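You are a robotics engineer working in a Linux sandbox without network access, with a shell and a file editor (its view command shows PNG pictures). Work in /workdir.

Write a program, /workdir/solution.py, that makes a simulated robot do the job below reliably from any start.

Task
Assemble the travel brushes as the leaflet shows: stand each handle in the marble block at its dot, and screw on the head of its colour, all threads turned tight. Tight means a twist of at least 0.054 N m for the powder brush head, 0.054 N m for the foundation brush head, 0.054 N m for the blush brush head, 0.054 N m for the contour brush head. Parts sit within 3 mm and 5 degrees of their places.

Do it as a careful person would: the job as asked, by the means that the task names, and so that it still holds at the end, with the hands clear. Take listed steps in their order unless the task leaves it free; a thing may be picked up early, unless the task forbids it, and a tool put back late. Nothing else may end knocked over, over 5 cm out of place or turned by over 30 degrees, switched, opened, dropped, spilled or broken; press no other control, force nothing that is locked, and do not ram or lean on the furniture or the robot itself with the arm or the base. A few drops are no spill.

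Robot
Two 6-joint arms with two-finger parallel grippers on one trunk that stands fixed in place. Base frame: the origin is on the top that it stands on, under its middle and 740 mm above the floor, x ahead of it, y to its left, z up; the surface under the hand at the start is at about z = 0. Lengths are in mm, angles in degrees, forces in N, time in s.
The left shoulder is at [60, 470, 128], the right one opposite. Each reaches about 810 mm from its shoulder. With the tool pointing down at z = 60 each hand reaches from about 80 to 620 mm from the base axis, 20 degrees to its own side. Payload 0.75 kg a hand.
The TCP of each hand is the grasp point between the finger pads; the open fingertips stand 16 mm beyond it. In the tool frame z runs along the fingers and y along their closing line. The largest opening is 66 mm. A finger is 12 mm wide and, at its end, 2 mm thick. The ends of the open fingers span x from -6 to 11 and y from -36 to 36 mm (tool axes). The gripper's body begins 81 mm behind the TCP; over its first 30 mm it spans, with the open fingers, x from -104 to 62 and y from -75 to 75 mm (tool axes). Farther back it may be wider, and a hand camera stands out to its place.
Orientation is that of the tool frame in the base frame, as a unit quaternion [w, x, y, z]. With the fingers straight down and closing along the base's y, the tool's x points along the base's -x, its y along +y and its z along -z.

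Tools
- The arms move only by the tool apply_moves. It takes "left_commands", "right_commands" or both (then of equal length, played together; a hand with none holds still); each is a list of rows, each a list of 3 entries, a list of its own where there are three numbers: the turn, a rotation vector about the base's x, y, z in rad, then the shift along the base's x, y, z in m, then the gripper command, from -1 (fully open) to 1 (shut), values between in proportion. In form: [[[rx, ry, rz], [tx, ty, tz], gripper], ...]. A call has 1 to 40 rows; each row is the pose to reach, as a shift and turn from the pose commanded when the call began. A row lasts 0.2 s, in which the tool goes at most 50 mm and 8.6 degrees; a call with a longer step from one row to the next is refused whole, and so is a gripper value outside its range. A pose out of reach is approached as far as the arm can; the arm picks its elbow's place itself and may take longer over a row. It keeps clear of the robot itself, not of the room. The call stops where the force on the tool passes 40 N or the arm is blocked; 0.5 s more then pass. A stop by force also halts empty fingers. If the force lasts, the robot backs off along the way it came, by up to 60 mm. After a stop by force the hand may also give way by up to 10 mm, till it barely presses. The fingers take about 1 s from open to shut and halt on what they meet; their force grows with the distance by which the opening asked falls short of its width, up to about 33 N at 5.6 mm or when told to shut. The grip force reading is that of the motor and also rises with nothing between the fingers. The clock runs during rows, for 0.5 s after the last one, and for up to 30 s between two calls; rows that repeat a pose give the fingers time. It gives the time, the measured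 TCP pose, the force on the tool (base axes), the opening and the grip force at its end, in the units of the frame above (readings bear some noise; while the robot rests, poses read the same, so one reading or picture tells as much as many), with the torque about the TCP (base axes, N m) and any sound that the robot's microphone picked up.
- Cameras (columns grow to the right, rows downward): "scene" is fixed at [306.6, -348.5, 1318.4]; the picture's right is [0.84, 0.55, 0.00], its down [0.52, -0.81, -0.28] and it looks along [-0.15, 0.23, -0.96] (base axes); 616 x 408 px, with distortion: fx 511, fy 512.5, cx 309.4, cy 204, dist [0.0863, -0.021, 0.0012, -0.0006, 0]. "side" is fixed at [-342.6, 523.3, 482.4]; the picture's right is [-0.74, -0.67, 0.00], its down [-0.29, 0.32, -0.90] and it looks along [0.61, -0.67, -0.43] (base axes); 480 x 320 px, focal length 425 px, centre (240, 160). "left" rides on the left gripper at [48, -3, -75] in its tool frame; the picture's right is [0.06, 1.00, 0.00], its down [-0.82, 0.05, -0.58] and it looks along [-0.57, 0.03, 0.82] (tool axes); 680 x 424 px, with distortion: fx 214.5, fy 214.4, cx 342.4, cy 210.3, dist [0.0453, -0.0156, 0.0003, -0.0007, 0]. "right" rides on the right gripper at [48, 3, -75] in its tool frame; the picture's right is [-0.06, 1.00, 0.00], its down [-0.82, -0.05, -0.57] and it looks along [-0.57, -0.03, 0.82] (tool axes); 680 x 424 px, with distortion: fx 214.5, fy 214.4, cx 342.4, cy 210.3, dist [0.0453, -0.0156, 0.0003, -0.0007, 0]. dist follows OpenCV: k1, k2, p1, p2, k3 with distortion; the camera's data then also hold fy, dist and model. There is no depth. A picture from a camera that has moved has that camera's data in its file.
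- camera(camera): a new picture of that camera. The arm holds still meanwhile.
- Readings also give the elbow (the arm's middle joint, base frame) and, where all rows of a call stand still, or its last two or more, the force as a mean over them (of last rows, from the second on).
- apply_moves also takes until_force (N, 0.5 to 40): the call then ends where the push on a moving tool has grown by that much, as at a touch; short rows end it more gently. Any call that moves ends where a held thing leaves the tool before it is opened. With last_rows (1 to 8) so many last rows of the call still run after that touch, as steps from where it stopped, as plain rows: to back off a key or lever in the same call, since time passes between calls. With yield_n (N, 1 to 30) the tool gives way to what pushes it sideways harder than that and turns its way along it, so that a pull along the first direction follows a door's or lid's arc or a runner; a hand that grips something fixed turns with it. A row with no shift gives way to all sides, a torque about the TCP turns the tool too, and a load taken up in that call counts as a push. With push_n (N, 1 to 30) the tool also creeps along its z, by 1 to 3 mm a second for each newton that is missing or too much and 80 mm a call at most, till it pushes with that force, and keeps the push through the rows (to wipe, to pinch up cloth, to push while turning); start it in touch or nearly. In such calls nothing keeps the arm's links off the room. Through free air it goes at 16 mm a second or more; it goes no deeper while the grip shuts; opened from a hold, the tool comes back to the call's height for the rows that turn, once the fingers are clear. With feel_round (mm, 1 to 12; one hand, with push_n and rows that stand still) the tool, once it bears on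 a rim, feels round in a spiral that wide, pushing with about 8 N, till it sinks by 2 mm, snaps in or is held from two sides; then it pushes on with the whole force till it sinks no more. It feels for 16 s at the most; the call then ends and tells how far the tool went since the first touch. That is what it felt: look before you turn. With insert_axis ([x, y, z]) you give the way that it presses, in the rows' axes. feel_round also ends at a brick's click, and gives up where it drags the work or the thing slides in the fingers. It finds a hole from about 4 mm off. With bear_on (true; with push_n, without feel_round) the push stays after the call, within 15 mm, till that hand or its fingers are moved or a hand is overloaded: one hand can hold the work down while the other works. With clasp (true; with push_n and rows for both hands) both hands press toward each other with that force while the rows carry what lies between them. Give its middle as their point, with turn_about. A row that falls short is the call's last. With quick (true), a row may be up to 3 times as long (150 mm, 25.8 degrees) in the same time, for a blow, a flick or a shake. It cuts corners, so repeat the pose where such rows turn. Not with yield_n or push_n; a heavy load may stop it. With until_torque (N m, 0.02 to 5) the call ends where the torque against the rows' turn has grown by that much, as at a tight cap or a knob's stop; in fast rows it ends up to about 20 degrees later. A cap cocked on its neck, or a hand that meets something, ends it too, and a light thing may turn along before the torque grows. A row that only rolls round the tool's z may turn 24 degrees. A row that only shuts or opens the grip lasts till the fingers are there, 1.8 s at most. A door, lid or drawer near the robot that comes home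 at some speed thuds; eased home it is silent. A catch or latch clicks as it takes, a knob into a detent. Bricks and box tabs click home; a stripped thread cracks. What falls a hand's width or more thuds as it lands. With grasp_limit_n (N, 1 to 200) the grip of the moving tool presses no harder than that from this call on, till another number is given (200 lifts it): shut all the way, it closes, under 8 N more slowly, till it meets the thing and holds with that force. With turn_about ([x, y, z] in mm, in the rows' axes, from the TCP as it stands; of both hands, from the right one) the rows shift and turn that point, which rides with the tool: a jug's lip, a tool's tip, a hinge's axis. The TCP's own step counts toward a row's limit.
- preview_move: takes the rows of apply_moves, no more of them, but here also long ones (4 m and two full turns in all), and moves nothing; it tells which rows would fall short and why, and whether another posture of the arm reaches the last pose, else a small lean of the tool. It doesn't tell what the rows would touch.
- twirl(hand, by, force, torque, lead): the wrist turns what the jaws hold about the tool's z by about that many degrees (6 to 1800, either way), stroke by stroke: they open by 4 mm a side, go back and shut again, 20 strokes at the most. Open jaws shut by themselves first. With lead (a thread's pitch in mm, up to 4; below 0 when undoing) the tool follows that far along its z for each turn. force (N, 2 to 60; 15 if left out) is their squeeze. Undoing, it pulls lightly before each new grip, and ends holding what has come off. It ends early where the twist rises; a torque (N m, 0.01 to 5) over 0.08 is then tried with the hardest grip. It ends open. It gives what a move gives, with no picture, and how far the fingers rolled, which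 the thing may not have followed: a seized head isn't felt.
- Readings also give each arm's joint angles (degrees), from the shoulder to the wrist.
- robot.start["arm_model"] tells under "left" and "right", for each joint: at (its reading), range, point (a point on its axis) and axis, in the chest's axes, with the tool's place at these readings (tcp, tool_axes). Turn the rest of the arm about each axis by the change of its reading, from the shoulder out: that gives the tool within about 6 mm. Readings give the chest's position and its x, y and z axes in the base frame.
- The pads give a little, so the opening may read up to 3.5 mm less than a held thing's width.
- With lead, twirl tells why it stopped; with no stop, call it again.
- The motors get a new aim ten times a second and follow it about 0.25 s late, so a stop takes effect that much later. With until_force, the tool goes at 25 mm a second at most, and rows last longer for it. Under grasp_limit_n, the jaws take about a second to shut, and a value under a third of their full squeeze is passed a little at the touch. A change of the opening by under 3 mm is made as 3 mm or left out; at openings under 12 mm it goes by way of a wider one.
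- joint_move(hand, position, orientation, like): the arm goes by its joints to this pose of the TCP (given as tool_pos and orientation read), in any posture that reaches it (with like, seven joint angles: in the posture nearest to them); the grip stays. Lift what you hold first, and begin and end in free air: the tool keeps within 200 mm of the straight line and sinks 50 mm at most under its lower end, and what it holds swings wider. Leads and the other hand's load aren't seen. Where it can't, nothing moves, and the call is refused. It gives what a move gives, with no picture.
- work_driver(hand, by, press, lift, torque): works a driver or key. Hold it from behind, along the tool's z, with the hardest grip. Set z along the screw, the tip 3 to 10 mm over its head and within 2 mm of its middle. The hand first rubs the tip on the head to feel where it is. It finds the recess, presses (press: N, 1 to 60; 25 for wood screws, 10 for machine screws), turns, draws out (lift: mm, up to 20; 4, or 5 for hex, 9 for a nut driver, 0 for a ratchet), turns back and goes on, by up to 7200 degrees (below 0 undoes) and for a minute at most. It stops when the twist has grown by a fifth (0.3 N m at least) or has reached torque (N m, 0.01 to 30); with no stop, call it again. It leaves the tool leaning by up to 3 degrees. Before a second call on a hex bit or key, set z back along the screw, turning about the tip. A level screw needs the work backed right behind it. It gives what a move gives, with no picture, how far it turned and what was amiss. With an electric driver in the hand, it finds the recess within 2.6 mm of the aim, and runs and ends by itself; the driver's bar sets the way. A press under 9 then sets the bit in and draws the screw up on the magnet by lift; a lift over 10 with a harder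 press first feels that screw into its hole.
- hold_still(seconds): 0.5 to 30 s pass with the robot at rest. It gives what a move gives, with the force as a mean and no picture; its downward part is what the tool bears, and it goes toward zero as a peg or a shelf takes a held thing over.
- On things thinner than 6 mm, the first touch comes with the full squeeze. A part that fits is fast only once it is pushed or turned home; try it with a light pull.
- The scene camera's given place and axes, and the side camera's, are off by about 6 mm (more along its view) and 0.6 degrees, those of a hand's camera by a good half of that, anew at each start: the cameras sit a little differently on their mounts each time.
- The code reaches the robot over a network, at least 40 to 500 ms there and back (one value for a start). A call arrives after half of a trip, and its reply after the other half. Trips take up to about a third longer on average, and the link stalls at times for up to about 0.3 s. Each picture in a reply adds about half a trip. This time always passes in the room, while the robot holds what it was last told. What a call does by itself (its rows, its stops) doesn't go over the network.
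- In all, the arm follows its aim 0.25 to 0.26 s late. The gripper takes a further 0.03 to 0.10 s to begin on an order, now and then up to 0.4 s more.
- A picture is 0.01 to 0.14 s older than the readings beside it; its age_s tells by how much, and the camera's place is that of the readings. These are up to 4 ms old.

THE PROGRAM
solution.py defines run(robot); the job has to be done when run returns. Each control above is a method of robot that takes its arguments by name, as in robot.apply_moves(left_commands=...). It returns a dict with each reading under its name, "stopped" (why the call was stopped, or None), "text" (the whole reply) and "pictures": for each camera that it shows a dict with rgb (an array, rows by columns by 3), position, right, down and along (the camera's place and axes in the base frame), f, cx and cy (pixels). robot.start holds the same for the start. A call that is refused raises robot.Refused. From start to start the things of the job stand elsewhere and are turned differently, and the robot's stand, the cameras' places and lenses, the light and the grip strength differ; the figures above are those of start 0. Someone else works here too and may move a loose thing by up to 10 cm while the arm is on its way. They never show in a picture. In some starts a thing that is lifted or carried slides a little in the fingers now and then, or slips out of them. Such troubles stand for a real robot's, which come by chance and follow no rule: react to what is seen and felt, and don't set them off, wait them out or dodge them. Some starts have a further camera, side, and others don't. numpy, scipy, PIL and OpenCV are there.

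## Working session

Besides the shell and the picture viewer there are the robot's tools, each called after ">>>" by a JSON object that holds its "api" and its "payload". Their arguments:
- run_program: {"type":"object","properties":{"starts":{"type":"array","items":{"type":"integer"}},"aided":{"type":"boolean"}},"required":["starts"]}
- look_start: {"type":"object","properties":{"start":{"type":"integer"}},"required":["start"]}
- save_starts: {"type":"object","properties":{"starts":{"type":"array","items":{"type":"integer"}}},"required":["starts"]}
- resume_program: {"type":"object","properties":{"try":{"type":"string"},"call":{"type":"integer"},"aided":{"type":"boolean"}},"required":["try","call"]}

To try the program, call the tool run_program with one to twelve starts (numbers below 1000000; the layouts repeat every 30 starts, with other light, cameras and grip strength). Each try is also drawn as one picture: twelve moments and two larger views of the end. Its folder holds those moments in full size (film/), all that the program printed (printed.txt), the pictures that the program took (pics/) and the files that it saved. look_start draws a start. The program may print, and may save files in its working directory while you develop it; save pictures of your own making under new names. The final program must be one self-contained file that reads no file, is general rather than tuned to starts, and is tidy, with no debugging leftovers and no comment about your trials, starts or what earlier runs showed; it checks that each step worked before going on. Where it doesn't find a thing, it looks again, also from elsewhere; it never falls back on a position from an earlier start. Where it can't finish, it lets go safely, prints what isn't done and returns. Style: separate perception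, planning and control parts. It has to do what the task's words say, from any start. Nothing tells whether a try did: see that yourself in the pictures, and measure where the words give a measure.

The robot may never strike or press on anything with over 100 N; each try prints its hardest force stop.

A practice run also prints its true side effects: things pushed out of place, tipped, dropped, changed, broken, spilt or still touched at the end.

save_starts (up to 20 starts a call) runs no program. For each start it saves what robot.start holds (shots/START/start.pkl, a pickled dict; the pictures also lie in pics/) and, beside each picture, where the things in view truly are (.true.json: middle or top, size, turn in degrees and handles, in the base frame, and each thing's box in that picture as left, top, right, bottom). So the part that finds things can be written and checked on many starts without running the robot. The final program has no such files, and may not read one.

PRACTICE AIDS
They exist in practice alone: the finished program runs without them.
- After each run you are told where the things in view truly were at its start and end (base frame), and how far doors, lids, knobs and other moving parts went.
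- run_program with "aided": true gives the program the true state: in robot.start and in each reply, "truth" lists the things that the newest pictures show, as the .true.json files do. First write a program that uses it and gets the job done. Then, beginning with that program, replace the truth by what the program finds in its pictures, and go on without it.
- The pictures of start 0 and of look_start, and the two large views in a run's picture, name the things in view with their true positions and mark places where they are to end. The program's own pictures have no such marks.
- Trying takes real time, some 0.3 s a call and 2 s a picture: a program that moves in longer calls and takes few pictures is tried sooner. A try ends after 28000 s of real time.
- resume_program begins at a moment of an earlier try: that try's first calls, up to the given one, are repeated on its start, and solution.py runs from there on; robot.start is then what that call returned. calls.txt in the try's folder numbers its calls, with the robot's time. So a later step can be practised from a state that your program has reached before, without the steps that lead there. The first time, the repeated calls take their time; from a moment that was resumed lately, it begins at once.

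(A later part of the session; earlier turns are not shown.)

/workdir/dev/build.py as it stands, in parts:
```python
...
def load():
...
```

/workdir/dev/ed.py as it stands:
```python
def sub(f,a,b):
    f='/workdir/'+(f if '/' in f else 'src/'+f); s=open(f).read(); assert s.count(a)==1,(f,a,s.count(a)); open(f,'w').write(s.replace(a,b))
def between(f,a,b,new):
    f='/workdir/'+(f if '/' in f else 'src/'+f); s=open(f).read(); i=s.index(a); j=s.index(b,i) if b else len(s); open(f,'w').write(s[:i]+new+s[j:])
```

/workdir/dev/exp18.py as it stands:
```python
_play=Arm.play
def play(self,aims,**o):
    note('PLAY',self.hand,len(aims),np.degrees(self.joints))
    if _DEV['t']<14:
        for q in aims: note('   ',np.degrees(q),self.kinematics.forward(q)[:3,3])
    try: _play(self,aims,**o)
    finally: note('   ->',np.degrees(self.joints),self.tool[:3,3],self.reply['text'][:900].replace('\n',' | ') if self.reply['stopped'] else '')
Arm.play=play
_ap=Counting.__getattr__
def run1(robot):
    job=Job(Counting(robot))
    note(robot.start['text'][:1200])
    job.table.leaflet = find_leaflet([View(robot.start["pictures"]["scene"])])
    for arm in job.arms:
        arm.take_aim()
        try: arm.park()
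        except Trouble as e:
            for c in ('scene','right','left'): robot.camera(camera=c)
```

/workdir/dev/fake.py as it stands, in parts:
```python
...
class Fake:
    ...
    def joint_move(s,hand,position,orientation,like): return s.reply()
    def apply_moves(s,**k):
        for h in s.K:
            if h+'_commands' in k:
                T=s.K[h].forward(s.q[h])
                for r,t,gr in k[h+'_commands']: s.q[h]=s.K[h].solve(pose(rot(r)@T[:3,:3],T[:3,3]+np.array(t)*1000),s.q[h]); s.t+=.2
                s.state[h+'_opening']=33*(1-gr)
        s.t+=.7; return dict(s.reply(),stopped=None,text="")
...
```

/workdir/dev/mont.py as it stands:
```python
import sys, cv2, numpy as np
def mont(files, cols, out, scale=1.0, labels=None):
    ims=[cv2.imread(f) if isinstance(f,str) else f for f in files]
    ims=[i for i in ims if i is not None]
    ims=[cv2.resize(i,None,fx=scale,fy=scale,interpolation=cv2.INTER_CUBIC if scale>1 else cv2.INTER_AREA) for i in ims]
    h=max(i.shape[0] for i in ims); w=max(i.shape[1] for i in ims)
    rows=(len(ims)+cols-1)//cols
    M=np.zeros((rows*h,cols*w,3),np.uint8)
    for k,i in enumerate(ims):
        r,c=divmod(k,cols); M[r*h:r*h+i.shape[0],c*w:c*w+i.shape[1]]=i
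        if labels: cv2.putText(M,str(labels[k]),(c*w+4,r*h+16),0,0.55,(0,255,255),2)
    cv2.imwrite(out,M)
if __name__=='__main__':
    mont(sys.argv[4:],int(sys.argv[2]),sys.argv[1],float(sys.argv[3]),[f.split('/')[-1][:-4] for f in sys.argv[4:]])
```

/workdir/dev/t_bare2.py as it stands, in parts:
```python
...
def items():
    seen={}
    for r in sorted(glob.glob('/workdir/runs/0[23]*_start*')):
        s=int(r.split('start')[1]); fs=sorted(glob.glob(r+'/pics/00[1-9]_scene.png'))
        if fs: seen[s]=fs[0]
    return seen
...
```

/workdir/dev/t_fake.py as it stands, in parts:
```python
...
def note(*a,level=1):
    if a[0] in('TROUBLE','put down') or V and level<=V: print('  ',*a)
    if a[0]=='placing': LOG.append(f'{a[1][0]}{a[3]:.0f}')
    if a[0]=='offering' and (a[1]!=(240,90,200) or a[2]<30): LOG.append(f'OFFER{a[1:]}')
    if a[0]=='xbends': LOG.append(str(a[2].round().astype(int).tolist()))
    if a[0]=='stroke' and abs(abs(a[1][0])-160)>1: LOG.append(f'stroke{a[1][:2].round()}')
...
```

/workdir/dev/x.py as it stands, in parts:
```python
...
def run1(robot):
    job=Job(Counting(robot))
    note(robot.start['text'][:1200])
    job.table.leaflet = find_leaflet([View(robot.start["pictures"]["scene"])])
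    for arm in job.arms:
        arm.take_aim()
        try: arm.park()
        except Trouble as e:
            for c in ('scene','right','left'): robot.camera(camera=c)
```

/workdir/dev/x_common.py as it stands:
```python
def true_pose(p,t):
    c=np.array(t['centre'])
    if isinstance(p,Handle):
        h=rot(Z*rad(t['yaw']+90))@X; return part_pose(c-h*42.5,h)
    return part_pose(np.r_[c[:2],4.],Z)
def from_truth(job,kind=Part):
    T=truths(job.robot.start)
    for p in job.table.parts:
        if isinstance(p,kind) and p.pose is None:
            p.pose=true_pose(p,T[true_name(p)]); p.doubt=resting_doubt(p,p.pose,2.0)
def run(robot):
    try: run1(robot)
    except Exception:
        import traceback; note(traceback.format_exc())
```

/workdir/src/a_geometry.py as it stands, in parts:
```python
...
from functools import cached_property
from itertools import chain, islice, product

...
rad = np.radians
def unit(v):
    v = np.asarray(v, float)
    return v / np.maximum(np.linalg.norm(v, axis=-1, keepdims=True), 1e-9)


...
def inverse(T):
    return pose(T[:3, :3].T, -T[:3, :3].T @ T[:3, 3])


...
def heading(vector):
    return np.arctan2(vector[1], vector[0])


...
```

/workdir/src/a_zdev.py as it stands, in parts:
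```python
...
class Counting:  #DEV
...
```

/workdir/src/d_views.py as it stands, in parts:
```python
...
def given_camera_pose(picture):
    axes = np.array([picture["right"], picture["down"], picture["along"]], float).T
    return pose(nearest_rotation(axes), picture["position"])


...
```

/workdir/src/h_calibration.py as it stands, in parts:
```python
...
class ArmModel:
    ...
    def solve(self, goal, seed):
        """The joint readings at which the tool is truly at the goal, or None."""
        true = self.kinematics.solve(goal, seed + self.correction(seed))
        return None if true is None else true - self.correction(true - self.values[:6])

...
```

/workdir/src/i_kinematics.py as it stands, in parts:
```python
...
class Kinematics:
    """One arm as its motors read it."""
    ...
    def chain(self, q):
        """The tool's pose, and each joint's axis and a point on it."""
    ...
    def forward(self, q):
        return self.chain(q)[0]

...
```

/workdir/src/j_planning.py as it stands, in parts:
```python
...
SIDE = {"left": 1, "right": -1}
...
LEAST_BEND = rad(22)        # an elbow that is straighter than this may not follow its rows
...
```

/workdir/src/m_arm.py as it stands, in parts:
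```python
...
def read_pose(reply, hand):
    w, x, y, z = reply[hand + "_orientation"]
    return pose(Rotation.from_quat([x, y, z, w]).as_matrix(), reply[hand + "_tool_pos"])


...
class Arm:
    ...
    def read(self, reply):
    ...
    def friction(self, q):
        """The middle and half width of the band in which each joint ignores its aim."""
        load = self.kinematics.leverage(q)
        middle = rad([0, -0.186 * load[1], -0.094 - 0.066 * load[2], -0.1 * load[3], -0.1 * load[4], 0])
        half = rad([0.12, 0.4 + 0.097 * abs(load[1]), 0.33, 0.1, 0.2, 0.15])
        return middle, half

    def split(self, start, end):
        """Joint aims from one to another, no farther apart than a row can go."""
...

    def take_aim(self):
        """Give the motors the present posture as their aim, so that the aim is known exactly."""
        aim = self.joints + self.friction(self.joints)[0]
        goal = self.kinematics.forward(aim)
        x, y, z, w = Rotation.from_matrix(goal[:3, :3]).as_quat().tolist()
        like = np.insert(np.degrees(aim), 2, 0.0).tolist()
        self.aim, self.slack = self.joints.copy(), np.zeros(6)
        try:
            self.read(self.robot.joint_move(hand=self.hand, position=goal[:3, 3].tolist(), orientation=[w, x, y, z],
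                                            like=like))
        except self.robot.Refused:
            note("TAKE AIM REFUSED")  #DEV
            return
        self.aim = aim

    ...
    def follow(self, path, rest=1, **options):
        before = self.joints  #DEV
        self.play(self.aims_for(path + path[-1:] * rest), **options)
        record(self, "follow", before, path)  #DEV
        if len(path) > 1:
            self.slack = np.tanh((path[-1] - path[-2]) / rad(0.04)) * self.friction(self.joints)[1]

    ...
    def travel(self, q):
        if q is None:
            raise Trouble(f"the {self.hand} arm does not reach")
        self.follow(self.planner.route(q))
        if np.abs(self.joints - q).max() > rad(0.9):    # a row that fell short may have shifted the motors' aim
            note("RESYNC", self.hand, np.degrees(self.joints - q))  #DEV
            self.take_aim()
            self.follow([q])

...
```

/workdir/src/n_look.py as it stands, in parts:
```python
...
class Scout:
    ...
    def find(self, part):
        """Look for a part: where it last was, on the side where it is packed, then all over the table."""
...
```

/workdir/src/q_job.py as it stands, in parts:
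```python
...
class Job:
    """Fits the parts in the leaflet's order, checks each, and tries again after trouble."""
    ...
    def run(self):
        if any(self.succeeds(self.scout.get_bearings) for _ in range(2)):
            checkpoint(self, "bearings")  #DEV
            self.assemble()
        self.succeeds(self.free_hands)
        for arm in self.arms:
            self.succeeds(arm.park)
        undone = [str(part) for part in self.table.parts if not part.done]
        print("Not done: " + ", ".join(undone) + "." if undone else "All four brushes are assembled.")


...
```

```bash
cd /workdir && cat runs/038_start107/log.txt | cut -c1-1100; cat runs/038_start107/calls.txt; ls runs/038_start107/pics
```

```text
0  time: 0.0
left_tool_pos: [336.4, 249.5, 225.6]
left_orientation: [-0.004, 0.0, 1.0, 0.003]
left_contact_force: [-1.2, 0.3, -0.4]
left_torque: [0.02, -0.07, -0.03]
left_opening: 65.9
left_finger_force: 0.1
left_joint angles: [38.6, -0.7, 0.0, 91.3, 0.0, 90.0, 38.6]
left_elbow: [103.9, 435.1, 428.8]
right_tool_pos: [352.9, -32.1, 223.0]
right_orientation: [-0.003, -0.001, 1.0, -0.005]
right_contact_force: [-0.2, -0.5, -0.6]
right_torque: [0.06, -0.05, -0.03]
right_opening: 65.9
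right_finger_force: 0.1
right_joint angles: [56.2, 47.6, 0.0, 15.3, 0.0, 117.7, 56.1]
right_elbow: [206.1, -251.8, 286.1]
chest position: [0.2, 0.1, 128.0]
chest axes: [[1.0, 0.0004, 0.0], [-0.0004, 1.0, 0.0], [0.0, 0.0, 1.0]]
0  leaflet [479.   162.    -0.28] 0.3
1   route left 6 8.0 [np.float64(78.0), np.float64(52.6)] [ 20.37 -13.4  107.02  -0.    86.42   0.33]
1  PLAY left 7 [38.65 -0.7  91.35 -0.06 90.09 38.6 ]
1      [35.5  -4.49 93.88 -0.04 89.31 32.09] [337.51 272.58 235.32]
1      [32.45 -6.55 96.49 -0.03 88.7  25.71] [338.57 293.3  233.49]
1      [29.41 -8.6  99.1  -0.01 88.08 19.33] [338.18 313.58 231.27]
1      [ 26.36 -10.65 101.72  -0.    87.47  12.96] [336.41 333.33 228.66]
1      [ 23.32 -12.71 104.33   0.01  86.86   6.58] [333.33 352.45 225.65]
1      [ 20.27 -14.76 106.94   0.02  86.25   0.2 ] [329.   370.84 222.25]
1      [ 20.27 -14.76 106.94   0.02  86.25   0.2 ] [329.   370.84 222.25]
4     -> [ 20.36 -13.2  106.81   0.14  86.62   0.5 ] [330.23 369.44 215.09] 
5   route right 20 20.0 [np.float64(123.3), np.float64(127.9)] [ 20.31 -13.4  107.02  -0.    86.43   0.27]
5  PLAY right 21 [ 56.23  49.05  12.3   -0.03 119.34  56.13]
5      [ 56.23  42.47  16.86  -0.04 114.62  56.14] [352.47 -33.02 263.52]
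5      [ 56.23  38.69  21.48  -0.04 110.08  56.14] [353.87 -30.92 277.41]
5      [ 56.23  34.91  26.09  -0.04 105.54  56.15] [354.61 -29.82 291.18]
5      [ 56.24  31.14  30.7   -0.04 100.99  56.15] [354.68 -29.71 304.76]
5      [56.24 27.38 35.32 -0.04 96.45 56.15] [354.11 -30.58 318.06]
5      [56.24 23.62 39.93 -0.04 91.91 56.15] [352.88 -32.41 331.03]
5      [56.24 19.86 44.54 -0.04 87.36 56.15] [351.03 -35.18 343.59]
5      [56.24 16.12 49.16 -0.05 82.82 56.16] [348.55 -38.88 355.68]
5      [52.54 13.03 54.06 -0.03 84.36 50.43] [362.85 -75.1  348.26]
5      [48.95  9.94 58.97 -0.03 85.57 44.85] [ 373.18 -110.67  341.  ]
5      [45.36  6.86 63.88 -0.02 86.77 39.26] [ 379.71 -146.51  333.27]
5      [41.76  3.78 68.79 -0.02 87.97 33.67] [ 382.47 -182.21  325.09]
5      [38.17  0.7  73.69 -0.02 89.17 28.08] [ 381.53 -217.35  316.46]
5      [34.58 -2.38 78.6  -0.01 90.38 22.49] [ 377.   -251.55  307.41]
5      [30.99 -5.45 83.51 -0.01 91.58 16.91] [ 369.05 -284.42  297.94]
5      [27.39 -8.52 88.42 -0.   92.78 11.32] [ 357.88 -315.62  288.08]
5      [ 23.8  -11.59  93.33  -0.    93.99   5.73] [ 343.71 -344.8   277.83]
5      [ 20.21 -14.66  98.24   0.    95.19   0.14] [ 326.83 -371.68  267.21]
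5      [ 20.31 -14.61 102.59  -0.    90.55   0.27] [ 329.29 -370.26  244.29]
5      [ 20.31 -14.66 106.94  -0.    86.25   0.27] [ 329.   -370.37  221.75]
5      [ 20.31 -14.66 106.94  -0.    86.25   0.27] [ 329.   -370.37  221.75]
10     -> [ 20.46 -13.25 107.16  -0.01  86.28   0.39] [ 329.9  -369.26  213.49] 
1 1.4 s joint_move
2 3.6 s apply_moves
3 4.6 s joint_move
4 9.7 s apply_moves
000_left.json
000_left.png
000_right.json
000_right.png
000_scene.json
000_scene.png
000_side.json
000_side.png
```

```bash
cd /workdir && python3 - <<'E'
import sys,glob,json,pickle; sys.path.insert(0,'dev')
from tools import *
np.set_printoptions(precision=1,suppress=True,linewidth=200)
s=pickle.load(open('shots/0/start.pkl','rb'))
out={}
for h in ('left','right'):
    K=Kinematics(s['arm_model'][h],np.array(s['chest position']))
    mount=inverse(read_pose(s,h))@given_camera_pose(s['pictures'][h])
    for f in glob.glob(f'runs/*/pics/000_{h}.json'):
        j=json.load(open(f)); T=given_camera_pose(j)@inverse(mount)
        if abs(T[2,2]+1)>.01: continue
        b=-SIDE[h]*heading(T[:3,3]-K.shoulder)
        q=K.solve(T,np.r_[b,rad([5,95,0,80]),b])
        out[f.split('/')[1].split('_')[1],h]=(np.degrees(q[2]) if q is not None else 0,T[:3,3])
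v=sorted(out.items(),key=lambda x:x[1][0]); print(len(v))
for k,x in v[:14]: print(k,round(x[0],1),x[1])
print('z',np.percentile([x[1][2] for _,x in v],[0,5,50,100]))
E
```

```text
168
('start107', 'right') 16.0 [352.9 -32.6 223.1]
('start66', 'right') 26.4 [289.9  -2.7 223. ]
('start88', 'right') 27.3 [351.4 -39.8 223.7]
('start13', 'right') 29.0 [351.9 -41.6 222.5]
('start103', 'right') 31.5 [287.9 -33.1 260.4]
('start28', 'right') 32.3 [289.2  -8.8 223.3]
('start96', 'right') 33.5 [350.9 -46.3 222.8]
('start6', 'right') 34.8 [287.8 -28.2 247.7]
('start3', 'right') 36.5 [288.8 -14.4 222.3]
('start41', 'left') 36.9 [348.5  72.9 253.1]
('start58', 'right') 38.2 [288.6 -16.8 223.3]
('start77', 'right') 39.0 [349.2 -54.7 223.7]
('start104', 'left') 39.6 [287.1  45.3 260.8]
('start24', 'left') 40.2 [286.4  52.7 269.3]
z [204.3 222.4 225.1 315. ]
```

```bash
cd /workdir && python3 - <<'E'
import sys; sys.path.insert(0,'dev')
from ed import *
sub('m_arm.py','''    def take_aim(self):
        """Give the motors the present posture as their aim, so that the aim is known exactly."""
        aim = self.joints + self.friction(self.joints)[0]
''','''    def take_aim(self, q=None):
        """Give the motors this posture, or else the present one, as their aim, so that the aim is known exactly."""
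        q = self.joints if q is None else q
        aim = q + self.friction(q)[0]
''')
sub('m_arm.py','''        self.follow(self.planner.route(q))
''','''        route = self.planner.route(q)
        if self.joints[2] < LEAST_BEND:
            route = list(dropwhile(lambda stop: stop[2] < LEAST_BEND + rad(6), route)) or [q]
            self.take_aim(route[0])
        self.follow(route)
''')
sub('a_geometry.py','chain, islice','chain, dropwhile, islice')
sub('q_job.py','for _ in range(2)):','for _ in range(3)):')
E
cat dev/x_common.py dev/exp18.py > dev/x.py; python3 dev/build.py dev/x.py
```

```text
(no output)
```

>>> {"api": "run_program", "payload": {"starts": [107], "aided": true}}

```text
start 107: the program ran to its end; ended at 15 s after 10 calls; force stops 0; side effects: none; picture: runs/039_start107/film.png
truly, at the start (base frame, mm): marble block middle [283.0, 44.0, 18.0], turned 53.0 degrees; pink brush handle middle [278.0, 278.0, 19.0], turned -98.0 degrees; teal brush handle middle [291.0, 367.0, 19.0], turned -98.0 degrees; black brush handle middle [272.0, 233.0, 19.0], turned -98.0 degrees; purple brush handle middle [284.0, 322.0, 19.0], turned -98.0 degrees; powder brush head middle [344.0, -205.0, 33.0], turned -90.0 degrees; foundation brush head middle [274.0, -125.0, 30.0], turned -90.0 degrees; blush brush head middle [344.0, -125.0, 29.0], turned -90.0 degrees; contour brush head middle [274.0, -205.0, 26.0], turned -90.0 degrees; handle tray middle [283.0, 300.0, 6.0], turned -98.0 degrees; brush head tray middle [309.0, -165.0, 6.0], turned -90.0 degrees; leaflet middle [563.0, 91.0, 133.0], turned -104.0 degrees; lilac pyjama shorts middle [339.0, 574.0, 34.0], its own corners (two of the hem, then the upper outer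 ends) [[329.0, 528.0, 1.0], [458.0, 537.0, 1.0], [457.0, 642.0, 5.0], [309.0, 667.0, 2.0]], the middle of its top edge [415.0, 594.0, 1.0], 18% lying open
truly, at the end (base frame, mm): marble block middle [283.0, 44.0, 18.0], turned 53.0 degrees; pink brush handle middle [278.0, 278.0, 19.0], turned -98.0 degrees; teal brush handle middle [291.0, 367.0, 19.0], turned -98.0 degrees; black brush handle middle [272.0, 233.0, 19.0], turned -98.0 degrees; purple brush handle middle [284.0, 322.0, 19.0], turned -98.0 degrees; powder brush head middle [344.0, -205.0, 33.0], turned -90.0 degrees; foundation brush head middle [274.0, -125.0, 30.0], turned -90.0 degrees; blush brush head middle [344.0, -125.0, 29.0], turned -90.0 degrees; contour brush head middle [274.0, -205.0, 26.0], turned -90.0 degrees; handle tray middle [283.0, 300.0, 6.0], turned -98.0 degrees; lilac pyjama shorts middle [339.0, 574.0, 34.0], its own corners (two of the hem, then the upper outer ends) [[329.0, 528.0, 1.0], [458.0, 537.0, 1.0], [457.0, 642.0, 5.0], [309.0, 667.0, 2.0]], the middle of its top edge [415.0, 594.0, 1.0], 18% lying open; leaflet middle [563.0, 91.0, 133.0], turned -104.0 degrees; brush head tray middle [309.0, -165.0, 6.0], turned -90.0 degrees
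```

```bash
cd /workdir && cat runs/039_start107/log.txt | cut -c1-300 | sed -n '29,40p;$p'; cat runs/039_start107/calls.txt
```

```text
1      [ 20.27 -14.76 106.94   0.02  86.25   0.2 ] [329.   370.84 222.25]
4     -> [ 20.4  -13.42 107.1    0.12  86.38   0.24] [329.62 369.53 214.71] 
5   route right 20 20.0 [np.float64(123.2), np.float64(127.9)] [ 20.31 -13.4  107.02  -0.    86.43   0.27]
6  PLAY right 18 [ 56.18  49.68   0.79   0.07 117.42  56.13]
6      [ 56.31  31.21  30.57  -0.1  100.99  56.16] [354.42 -29.13 304.8 ]
6      [56.23 27.43 35.23 -0.02 96.43 56.14] [354.27 -30.29 318.1 ]
6      [56.23 23.66 39.88 -0.02 91.86 56.14] [353.03 -32.14 331.05]
6      [56.23 19.88 44.53 -0.02 87.3  56.14] [351.16 -34.94 343.58]
6      [56.23 16.12 49.19 -0.02 82.74 56.14] [348.66 -38.67 355.63]
6      [52.54 13.03 54.09 -0.01 84.29 50.42] [362.97 -74.92 348.21]
6      [48.94  9.94 58.99 -0.01 85.5  44.84] [ 373.3  -110.52  340.94]
6      [45.35  6.86 63.9  -0.01 86.71 39.25] [ 379.82 -146.39  333.21]
13     -> [ 20.85  45.09   9.9    0.03 122.92   0.9 ] [ 534.5  -289.09  270.15] 
1 1.4 s joint_move
2 3.7 s apply_moves
3 4.7 s joint_move
4 6.1 s joint_move
5 11.0 s apply_moves
6 12.4 s joint_move
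7 13.3 s joint_move
8 13.6 s camera
9 14.0 s camera
10 14.4 s camera
```

```bash
cd /workdir && cat > dev/exp19.py <<'E'
def jm(arm,qd,like=True):
    q=rad(np.array(qd,float)); goal=arm.kinematics.forward(q)
    x,y,z,w=Rotation.from_matrix(goal[:3,:3]).as_quat().tolist()
    kw=dict(like=np.insert(np.degrees(q),2,0.0).tolist()) if like else {}
    try:
        r=arm.robot.joint_move(hand=arm.hand,position=goal[:3,3].tolist(),orientation=[w,x,y,z],**kw); arm.read(r)
        note('JM',qd,goal[:3,3],'->',np.degrees(arm.joints),arm.read_pose[:3,3],r['stopped'],r['text'][:r['text'].find('time:')][:400])
    except arm.robot.Refused as e: note('REFUSED',qd,e)
def rows(arm,shift,n):
    r=arm.robot.apply_moves(right_commands=[[[0,0,0],(np.array(shift)*k/n/1000).tolist(),-1] for k in range(1,n+1)]); arm.read(r)
    note('ROWS',shift,'->',np.degrees(arm.joints),arm.read_pose[:3,3],r['stopped'],r['text'][:r['text'].find('time:')][:400])
def run1(robot):
    job=Job(Counting(robot)); arm=job.arms[1]
    note(np.degrees(arm.joints))
    K=arm.kinematics
    for e in range(2,30,2):
        q=arm.joints.copy(); q[2]=rad(e); note(e,np.linalg.norm(K.chain(q)[2][4]-K.shoulder))
    back=unit(K.shoulder-K.chain(arm.joints)[2][4])
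    rows(arm,back*30,3)
    for trial in range(3):
        jm(arm,[56.2,46.2,15,0,118.8,56.1])
        jm(arm,[56.2,49,9,0,122,56.1])
        jm(arm,[[56.2,16.1,49.2,0,82.8,56.1],[20.3,-14.7,107,0,86.3,0.3],[56.2,10,80,0,90,56]][trial])
        jm(arm,[56.2,25,50,0,105,56.1])
E
cat dev/x_common.py dev/exp19.py > dev/x.py; python3 dev/build.py dev/x.py
```

```text
(no output)
```

>>> {"api": "run_program", "payload": {"starts": [107], "aided": true}}

```text
start 107: the program ran to its end; ended at 21 s after 13 calls; force stops 0; side effects: none; picture: runs/040_start107/film.png
truly, at the start (base frame, mm): marble block middle [283.0, 44.0, 18.0], turned 53.0 degrees; pink brush handle middle [278.0, 278.0, 19.0], turned -98.0 degrees; teal brush handle middle [291.0, 367.0, 19.0], turned -98.0 degrees; black brush handle middle [272.0, 233.0, 19.0], turned -98.0 degrees; purple brush handle middle [284.0, 322.0, 19.0], turned -98.0 degrees; powder brush head middle [344.0, -205.0, 33.0], turned -90.0 degrees; foundation brush head middle [274.0, -125.0, 30.0], turned -90.0 degrees; blush brush head middle [344.0, -125.0, 29.0], turned -90.0 degrees; contour brush head middle [274.0, -205.0, 26.0], turned -90.0 degrees; handle tray middle [283.0, 300.0, 6.0], turned -98.0 degrees; brush head tray middle [309.0, -165.0, 6.0], turned -90.0 degrees; leaflet middle [563.0, 91.0, 133.0], turned -104.0 degrees; lilac pyjama shorts middle [339.0, 574.0, 34.0], its own corners (two of the hem, then the upper outer ends) [[329.0, 528.0, 1.0], [458.0, 537.0, 1.0], [457.0, 642.0, 5.0], [309.0, 667.0, 2.0]], the middle of its top edge [415.0, 594.0, 1.0], 18% lying open
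truly, at the end (base frame, mm): marble block middle [283.0, 44.0, 18.0], turned 53.0 degrees; pink brush handle middle [278.0, 278.0, 19.0], turned -98.0 degrees; teal brush handle middle [291.0, 367.0, 19.0], turned -98.0 degrees; black brush handle middle [272.0, 233.0, 19.0], turned -98.0 degrees; purple brush handle middle [284.0, 322.0, 19.0], turned -98.0 degrees; powder brush head middle [344.0, -205.0, 33.0], turned -90.0 degrees; foundation brush head middle [274.0, -125.0, 30.0], turned -90.0 degrees; blush brush head middle [344.0, -125.0, 29.0], turned -90.0 degrees; contour brush head middle [274.0, -205.0, 26.0], turned -90.0 degrees; handle tray middle [283.0, 300.0, 6.0], turned -98.0 degrees; brush head tray middle [309.0, -165.0, 6.0], turned -90.0 degrees; leaflet middle [563.0, 91.0, 133.0], turned -104.0 degrees; lilac pyjama shorts middle [339.0, 574.0, 34.0], its own corners (two of the hem, then the upper outer ends) [[329.0, 528.0, 1.0], [458.0, 537.0, 1.0], [457.0, 642.0, 5.0], [309.0, 667.0, 2.0]], the middle of its top edge [415.0, 594.0, 1.0], 18% lying open
```

```bash
cd /workdir && cat runs/040_start107/log.txt | cut -c1-500
```

```text
0  [ 56.23  47.62  15.32   0.01 117.73  56.09]
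0  2 603.87
0  4 604.63
0  6 605.21
0  8 605.6
0  10 605.8
0  12 605.82
0  14 605.66
0  16 605.31
0  18 604.78
0  20 604.06
0  22 603.16
0  24 602.07
0  26 600.8
0  28 599.35
1  ROWS [-14.57 -21.79 -14.6 ] -> [ 56.19  33.25  46.75  -0.   101.97  56.01] [340.  -52.1 198.8] None 
3  JM [56.2, 46.2, 15, 0, 118.8, 56.1] [349.89 -37.2  237.47] -> [ 56.19  45.75  17.42   0.04 117.67  56.08] [350.1 -36.8 230.4] None 
4  JM [56.2, 49, 9, 0, 122, 56.1] [349.48 -37.82 239.13] -> [ 56.22  45.91  16.71   0.01 118.01  56.09] [350.  -36.7 232.2] None 
6  JM [56.2, 16.1, 49.2, 0, 82.8, 56.1] [348.68 -39.01 355.59] -> [56.11 18.7  48.94  0.1  83.32 55.98] [353.8 -32.3 332.6] None 
7  JM [56.2, 25, 50, 0, 105, 56.1] [322.01 -78.85 252.67] -> [ 56.18  25.18  50.11  -0.01 104.49  56.01] [323.2 -77.4 250.6] None 
9  JM [56.2, 46.2, 15, 0, 118.8, 56.1] [349.89 -37.2  237.47] -> [ 56.21  45.6   17.72  -0.09 117.62  56.11] [350.  -37.3 230.3] None 
10  JM [56.2, 49, 9, 0, 122, 56.1] [349.48 -37.82 239.13] -> [ 56.22  46.11  16.39  -0.09 118.28  56.12] [350.1 -37.  231.9] None 
12  JM [20.3, -14.7, 107, 0, 86.3, 0.3] [ 328.56 -370.58  221.62] -> [ 20.54 -13.01 106.85  -0.05  86.61   0.8 ] [ 330.2 -368.9  213.9] None 
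14  JM [56.2, 25, 50, 0, 105, 56.1] [322.01 -78.85 252.67] -> [ 56.01  25.    51.07   0.03 104.56  55.67] [322.7 -80.4 247.2] None 
16  JM [56.2, 46.2, 15, 0, 118.8, 56.1] [349.89 -37.2  237.47] -> [ 56.12  45.76  17.3   -0.02 117.83  55.88] [350.6 -37.6 230.8] None 
17  JM [56.2, 49, 9, 0, 122, 56.1] [349.48 -37.82 239.13] -> [ 56.14  45.81  16.83   0.01 118.05  55.89] [350.3 -37.5 232.6] None 
19  JM [56.2, 10, 80, 0, 90, 56] [ 288.74 -128.55  213.41] -> [56.11 12.3  79.81 -0.06 90.28 55.81] [ 291.  -126.7  197.8] None 
21  JM [56.2, 25, 50, 0, 105, 56.1] [322.01 -78.85 252.67] -> [ 56.12  24.92  51.3   -0.07 104.36  55.87] [322.3 -80.  246.7] None 
```

```bash
cd /workdir && python3 - <<'E'
import sys; sys.path.insert(0,'dev')
from ed import *
sub('m_arm.py','''    def take_aim(self, q=None):
        """Give the motors this posture, or else the present one, as their aim, so that the aim is known exactly."""
        q = self.joints if q is None else q
        aim = q + self.friction(q)[0]
''','''    def draw_in(self):
        """Bend a nearly straight arm, whose elbow might else tip the wrong way."""
        if self.joints[2] < LEAST_BEND + rad(8):
            inward = unit((self.kinematics.shoulder - self.read_pose[:3, 3]) * [1, 1, 0])
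            rows = [[[0, 0, 0], (inward * metres).tolist(), self.grip] for metres in (0.01, 0.02, 0.03)]
            self.read(self.robot.apply_moves(**{self.hand + "_commands": rows}))

    def take_aim(self):
        """Give the motors the present posture as their aim, so that the aim is known exactly."""
        aim = self.joints + self.friction(self.joints)[0]
''')
sub('m_arm.py','''        route = self.planner.route(q)
        if self.joints[2] < LEAST_BEND:
            route = list(dropwhile(lambda stop: stop[2] < LEAST_BEND + rad(6), route)) or [q]
            self.take_aim(route[0])
        self.follow(route)
''','''        self.follow(self.planner.route(q))
''')
sub('a_geometry.py','chain, dropwhile, islice','chain, islice')
sub('n_look.py','''            arm.take_aim()
''','''            arm.draw_in()
            arm.take_aim()
''')
E
sed -i 's/        arm.take_aim()/        arm.draw_in(); note(np.degrees(arm.joints)); arm.take_aim()/' dev/exp18.py; sed -i 's/if _DEV\[.t.\]<14/if 0/' dev/exp18.py
cat dev/x_common.py dev/exp18.py > dev/x.py; python3 dev/build.py dev/x.py
```

```text
(no output)
```

>>> {"api": "run_program", "payload": {"starts": [107], "aided": true}}

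```text
start 107: the program ran to its end; ended at 10 s after 5 calls; force stops 0; side effects: none; picture: runs/041_start107/film.png
truly, at the start (base frame, mm): marble block middle [283.0, 44.0, 18.0], turned 53.0 degrees; pink brush handle middle [278.0, 278.0, 19.0], turned -98.0 degrees; teal brush handle middle [291.0, 367.0, 19.0], turned -98.0 degrees; black brush handle middle [272.0, 233.0, 19.0], turned -98.0 degrees; purple brush handle middle [284.0, 322.0, 19.0], turned -98.0 degrees; powder brush head middle [344.0, -205.0, 33.0], turned -90.0 degrees; foundation brush head middle [274.0, -125.0, 30.0], turned -90.0 degrees; blush brush head middle [344.0, -125.0, 29.0], turned -90.0 degrees; contour brush head middle [274.0, -205.0, 26.0], turned -90.0 degrees; handle tray middle [283.0, 300.0, 6.0], turned -98.0 degrees; brush head tray middle [309.0, -165.0, 6.0], turned -90.0 degrees; leaflet middle [563.0, 91.0, 133.0], turned -104.0 degrees; lilac pyjama shorts middle [339.0, 574.0, 34.0], its own corners (two of the hem, then the upper outer ends) [[329.0, 528.0, 1.0], [458.0, 537.0, 1.0], [457.0, 642.0, 5.0], [309.0, 667.0, 2.0]], the middle of its top edge [415.0, 594.0, 1.0], 18% lying open
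truly, at the end (base frame, mm): marble block middle [283.0, 44.0, 18.0], turned 53.0 degrees; pink brush handle middle [278.0, 278.0, 19.0], turned -98.0 degrees; teal brush handle middle [291.0, 367.0, 19.0], turned -98.0 degrees; black brush handle middle [272.0, 233.0, 19.0], turned -98.0 degrees; purple brush handle middle [284.0, 322.0, 19.0], turned -98.0 degrees; powder brush head middle [344.0, -205.0, 33.0], turned -90.0 degrees; foundation brush head middle [274.0, -125.0, 30.0], turned -90.0 degrees; blush brush head middle [344.0, -125.0, 29.0], turned -90.0 degrees; contour brush head middle [274.0, -205.0, 26.0], turned -90.0 degrees; handle tray middle [283.0, 300.0, 6.0], turned -98.0 degrees; lilac pyjama shorts middle [339.0, 574.0, 34.0], its own corners (two of the hem, then the upper outer ends) [[329.0, 528.0, 1.0], [458.0, 537.0, 1.0], [457.0, 642.0, 5.0], [309.0, 667.0, 2.0]], the middle of its top edge [415.0, 594.0, 1.0], 18% lying open; brush head tray middle [309.0, -165.0, 6.0], turned -90.0 degrees; leaflet middle [563.0, 91.0, 133.0], turned -104.0 degrees
```

```bash
cd /workdir && cat runs/041_start107/log.txt | cut -c1-300 | tail -9
```

```text
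0  leaflet [479.   162.    -0.28] 0.3
0  [38.62 -0.71 91.36  0.02 90.01 38.59]
1   route left 6 8.0 [np.float64(78.0), np.float64(52.6)] [ 20.37 -13.4  107.02  -0.    86.42   0.33]
1  PLAY left 7 [38.65 -0.7  91.35 -0.06 90.09 38.6 ]
4     -> [ 20.35 -13.24 106.91   0.13  86.45   0.39] [330.44 369.51 214.77] 
5  [ 56.22  32.73  45.07  -0.02 104.25  56.02]
6   route right 13 15.0 [np.float64(126.3), np.float64(127.9)] [ 20.31 -13.4  107.02  -0.    86.43   0.27]
6  PLAY right 14 [ 56.22  32.44  45.46  -0.13 103.93  56.01]
10     -> [ 20.54 -13.28 106.92   0.02  86.57   0.69] [ 329.61 -368.83  214.94] 
```

```bash
cd /workdir && python3 dev/build.py final && wc solution.py && awk 'length>120' solution.py | wc -l && grep -c DEV solution.py; python3 -m pyflakes solution.py 2>&1 | head; grep -n "open(\|pickle\|truth" solution.py | head
```

```text
  2510  13808 115281 solution.py
0
0
python3.13: No module named pyflakes
```

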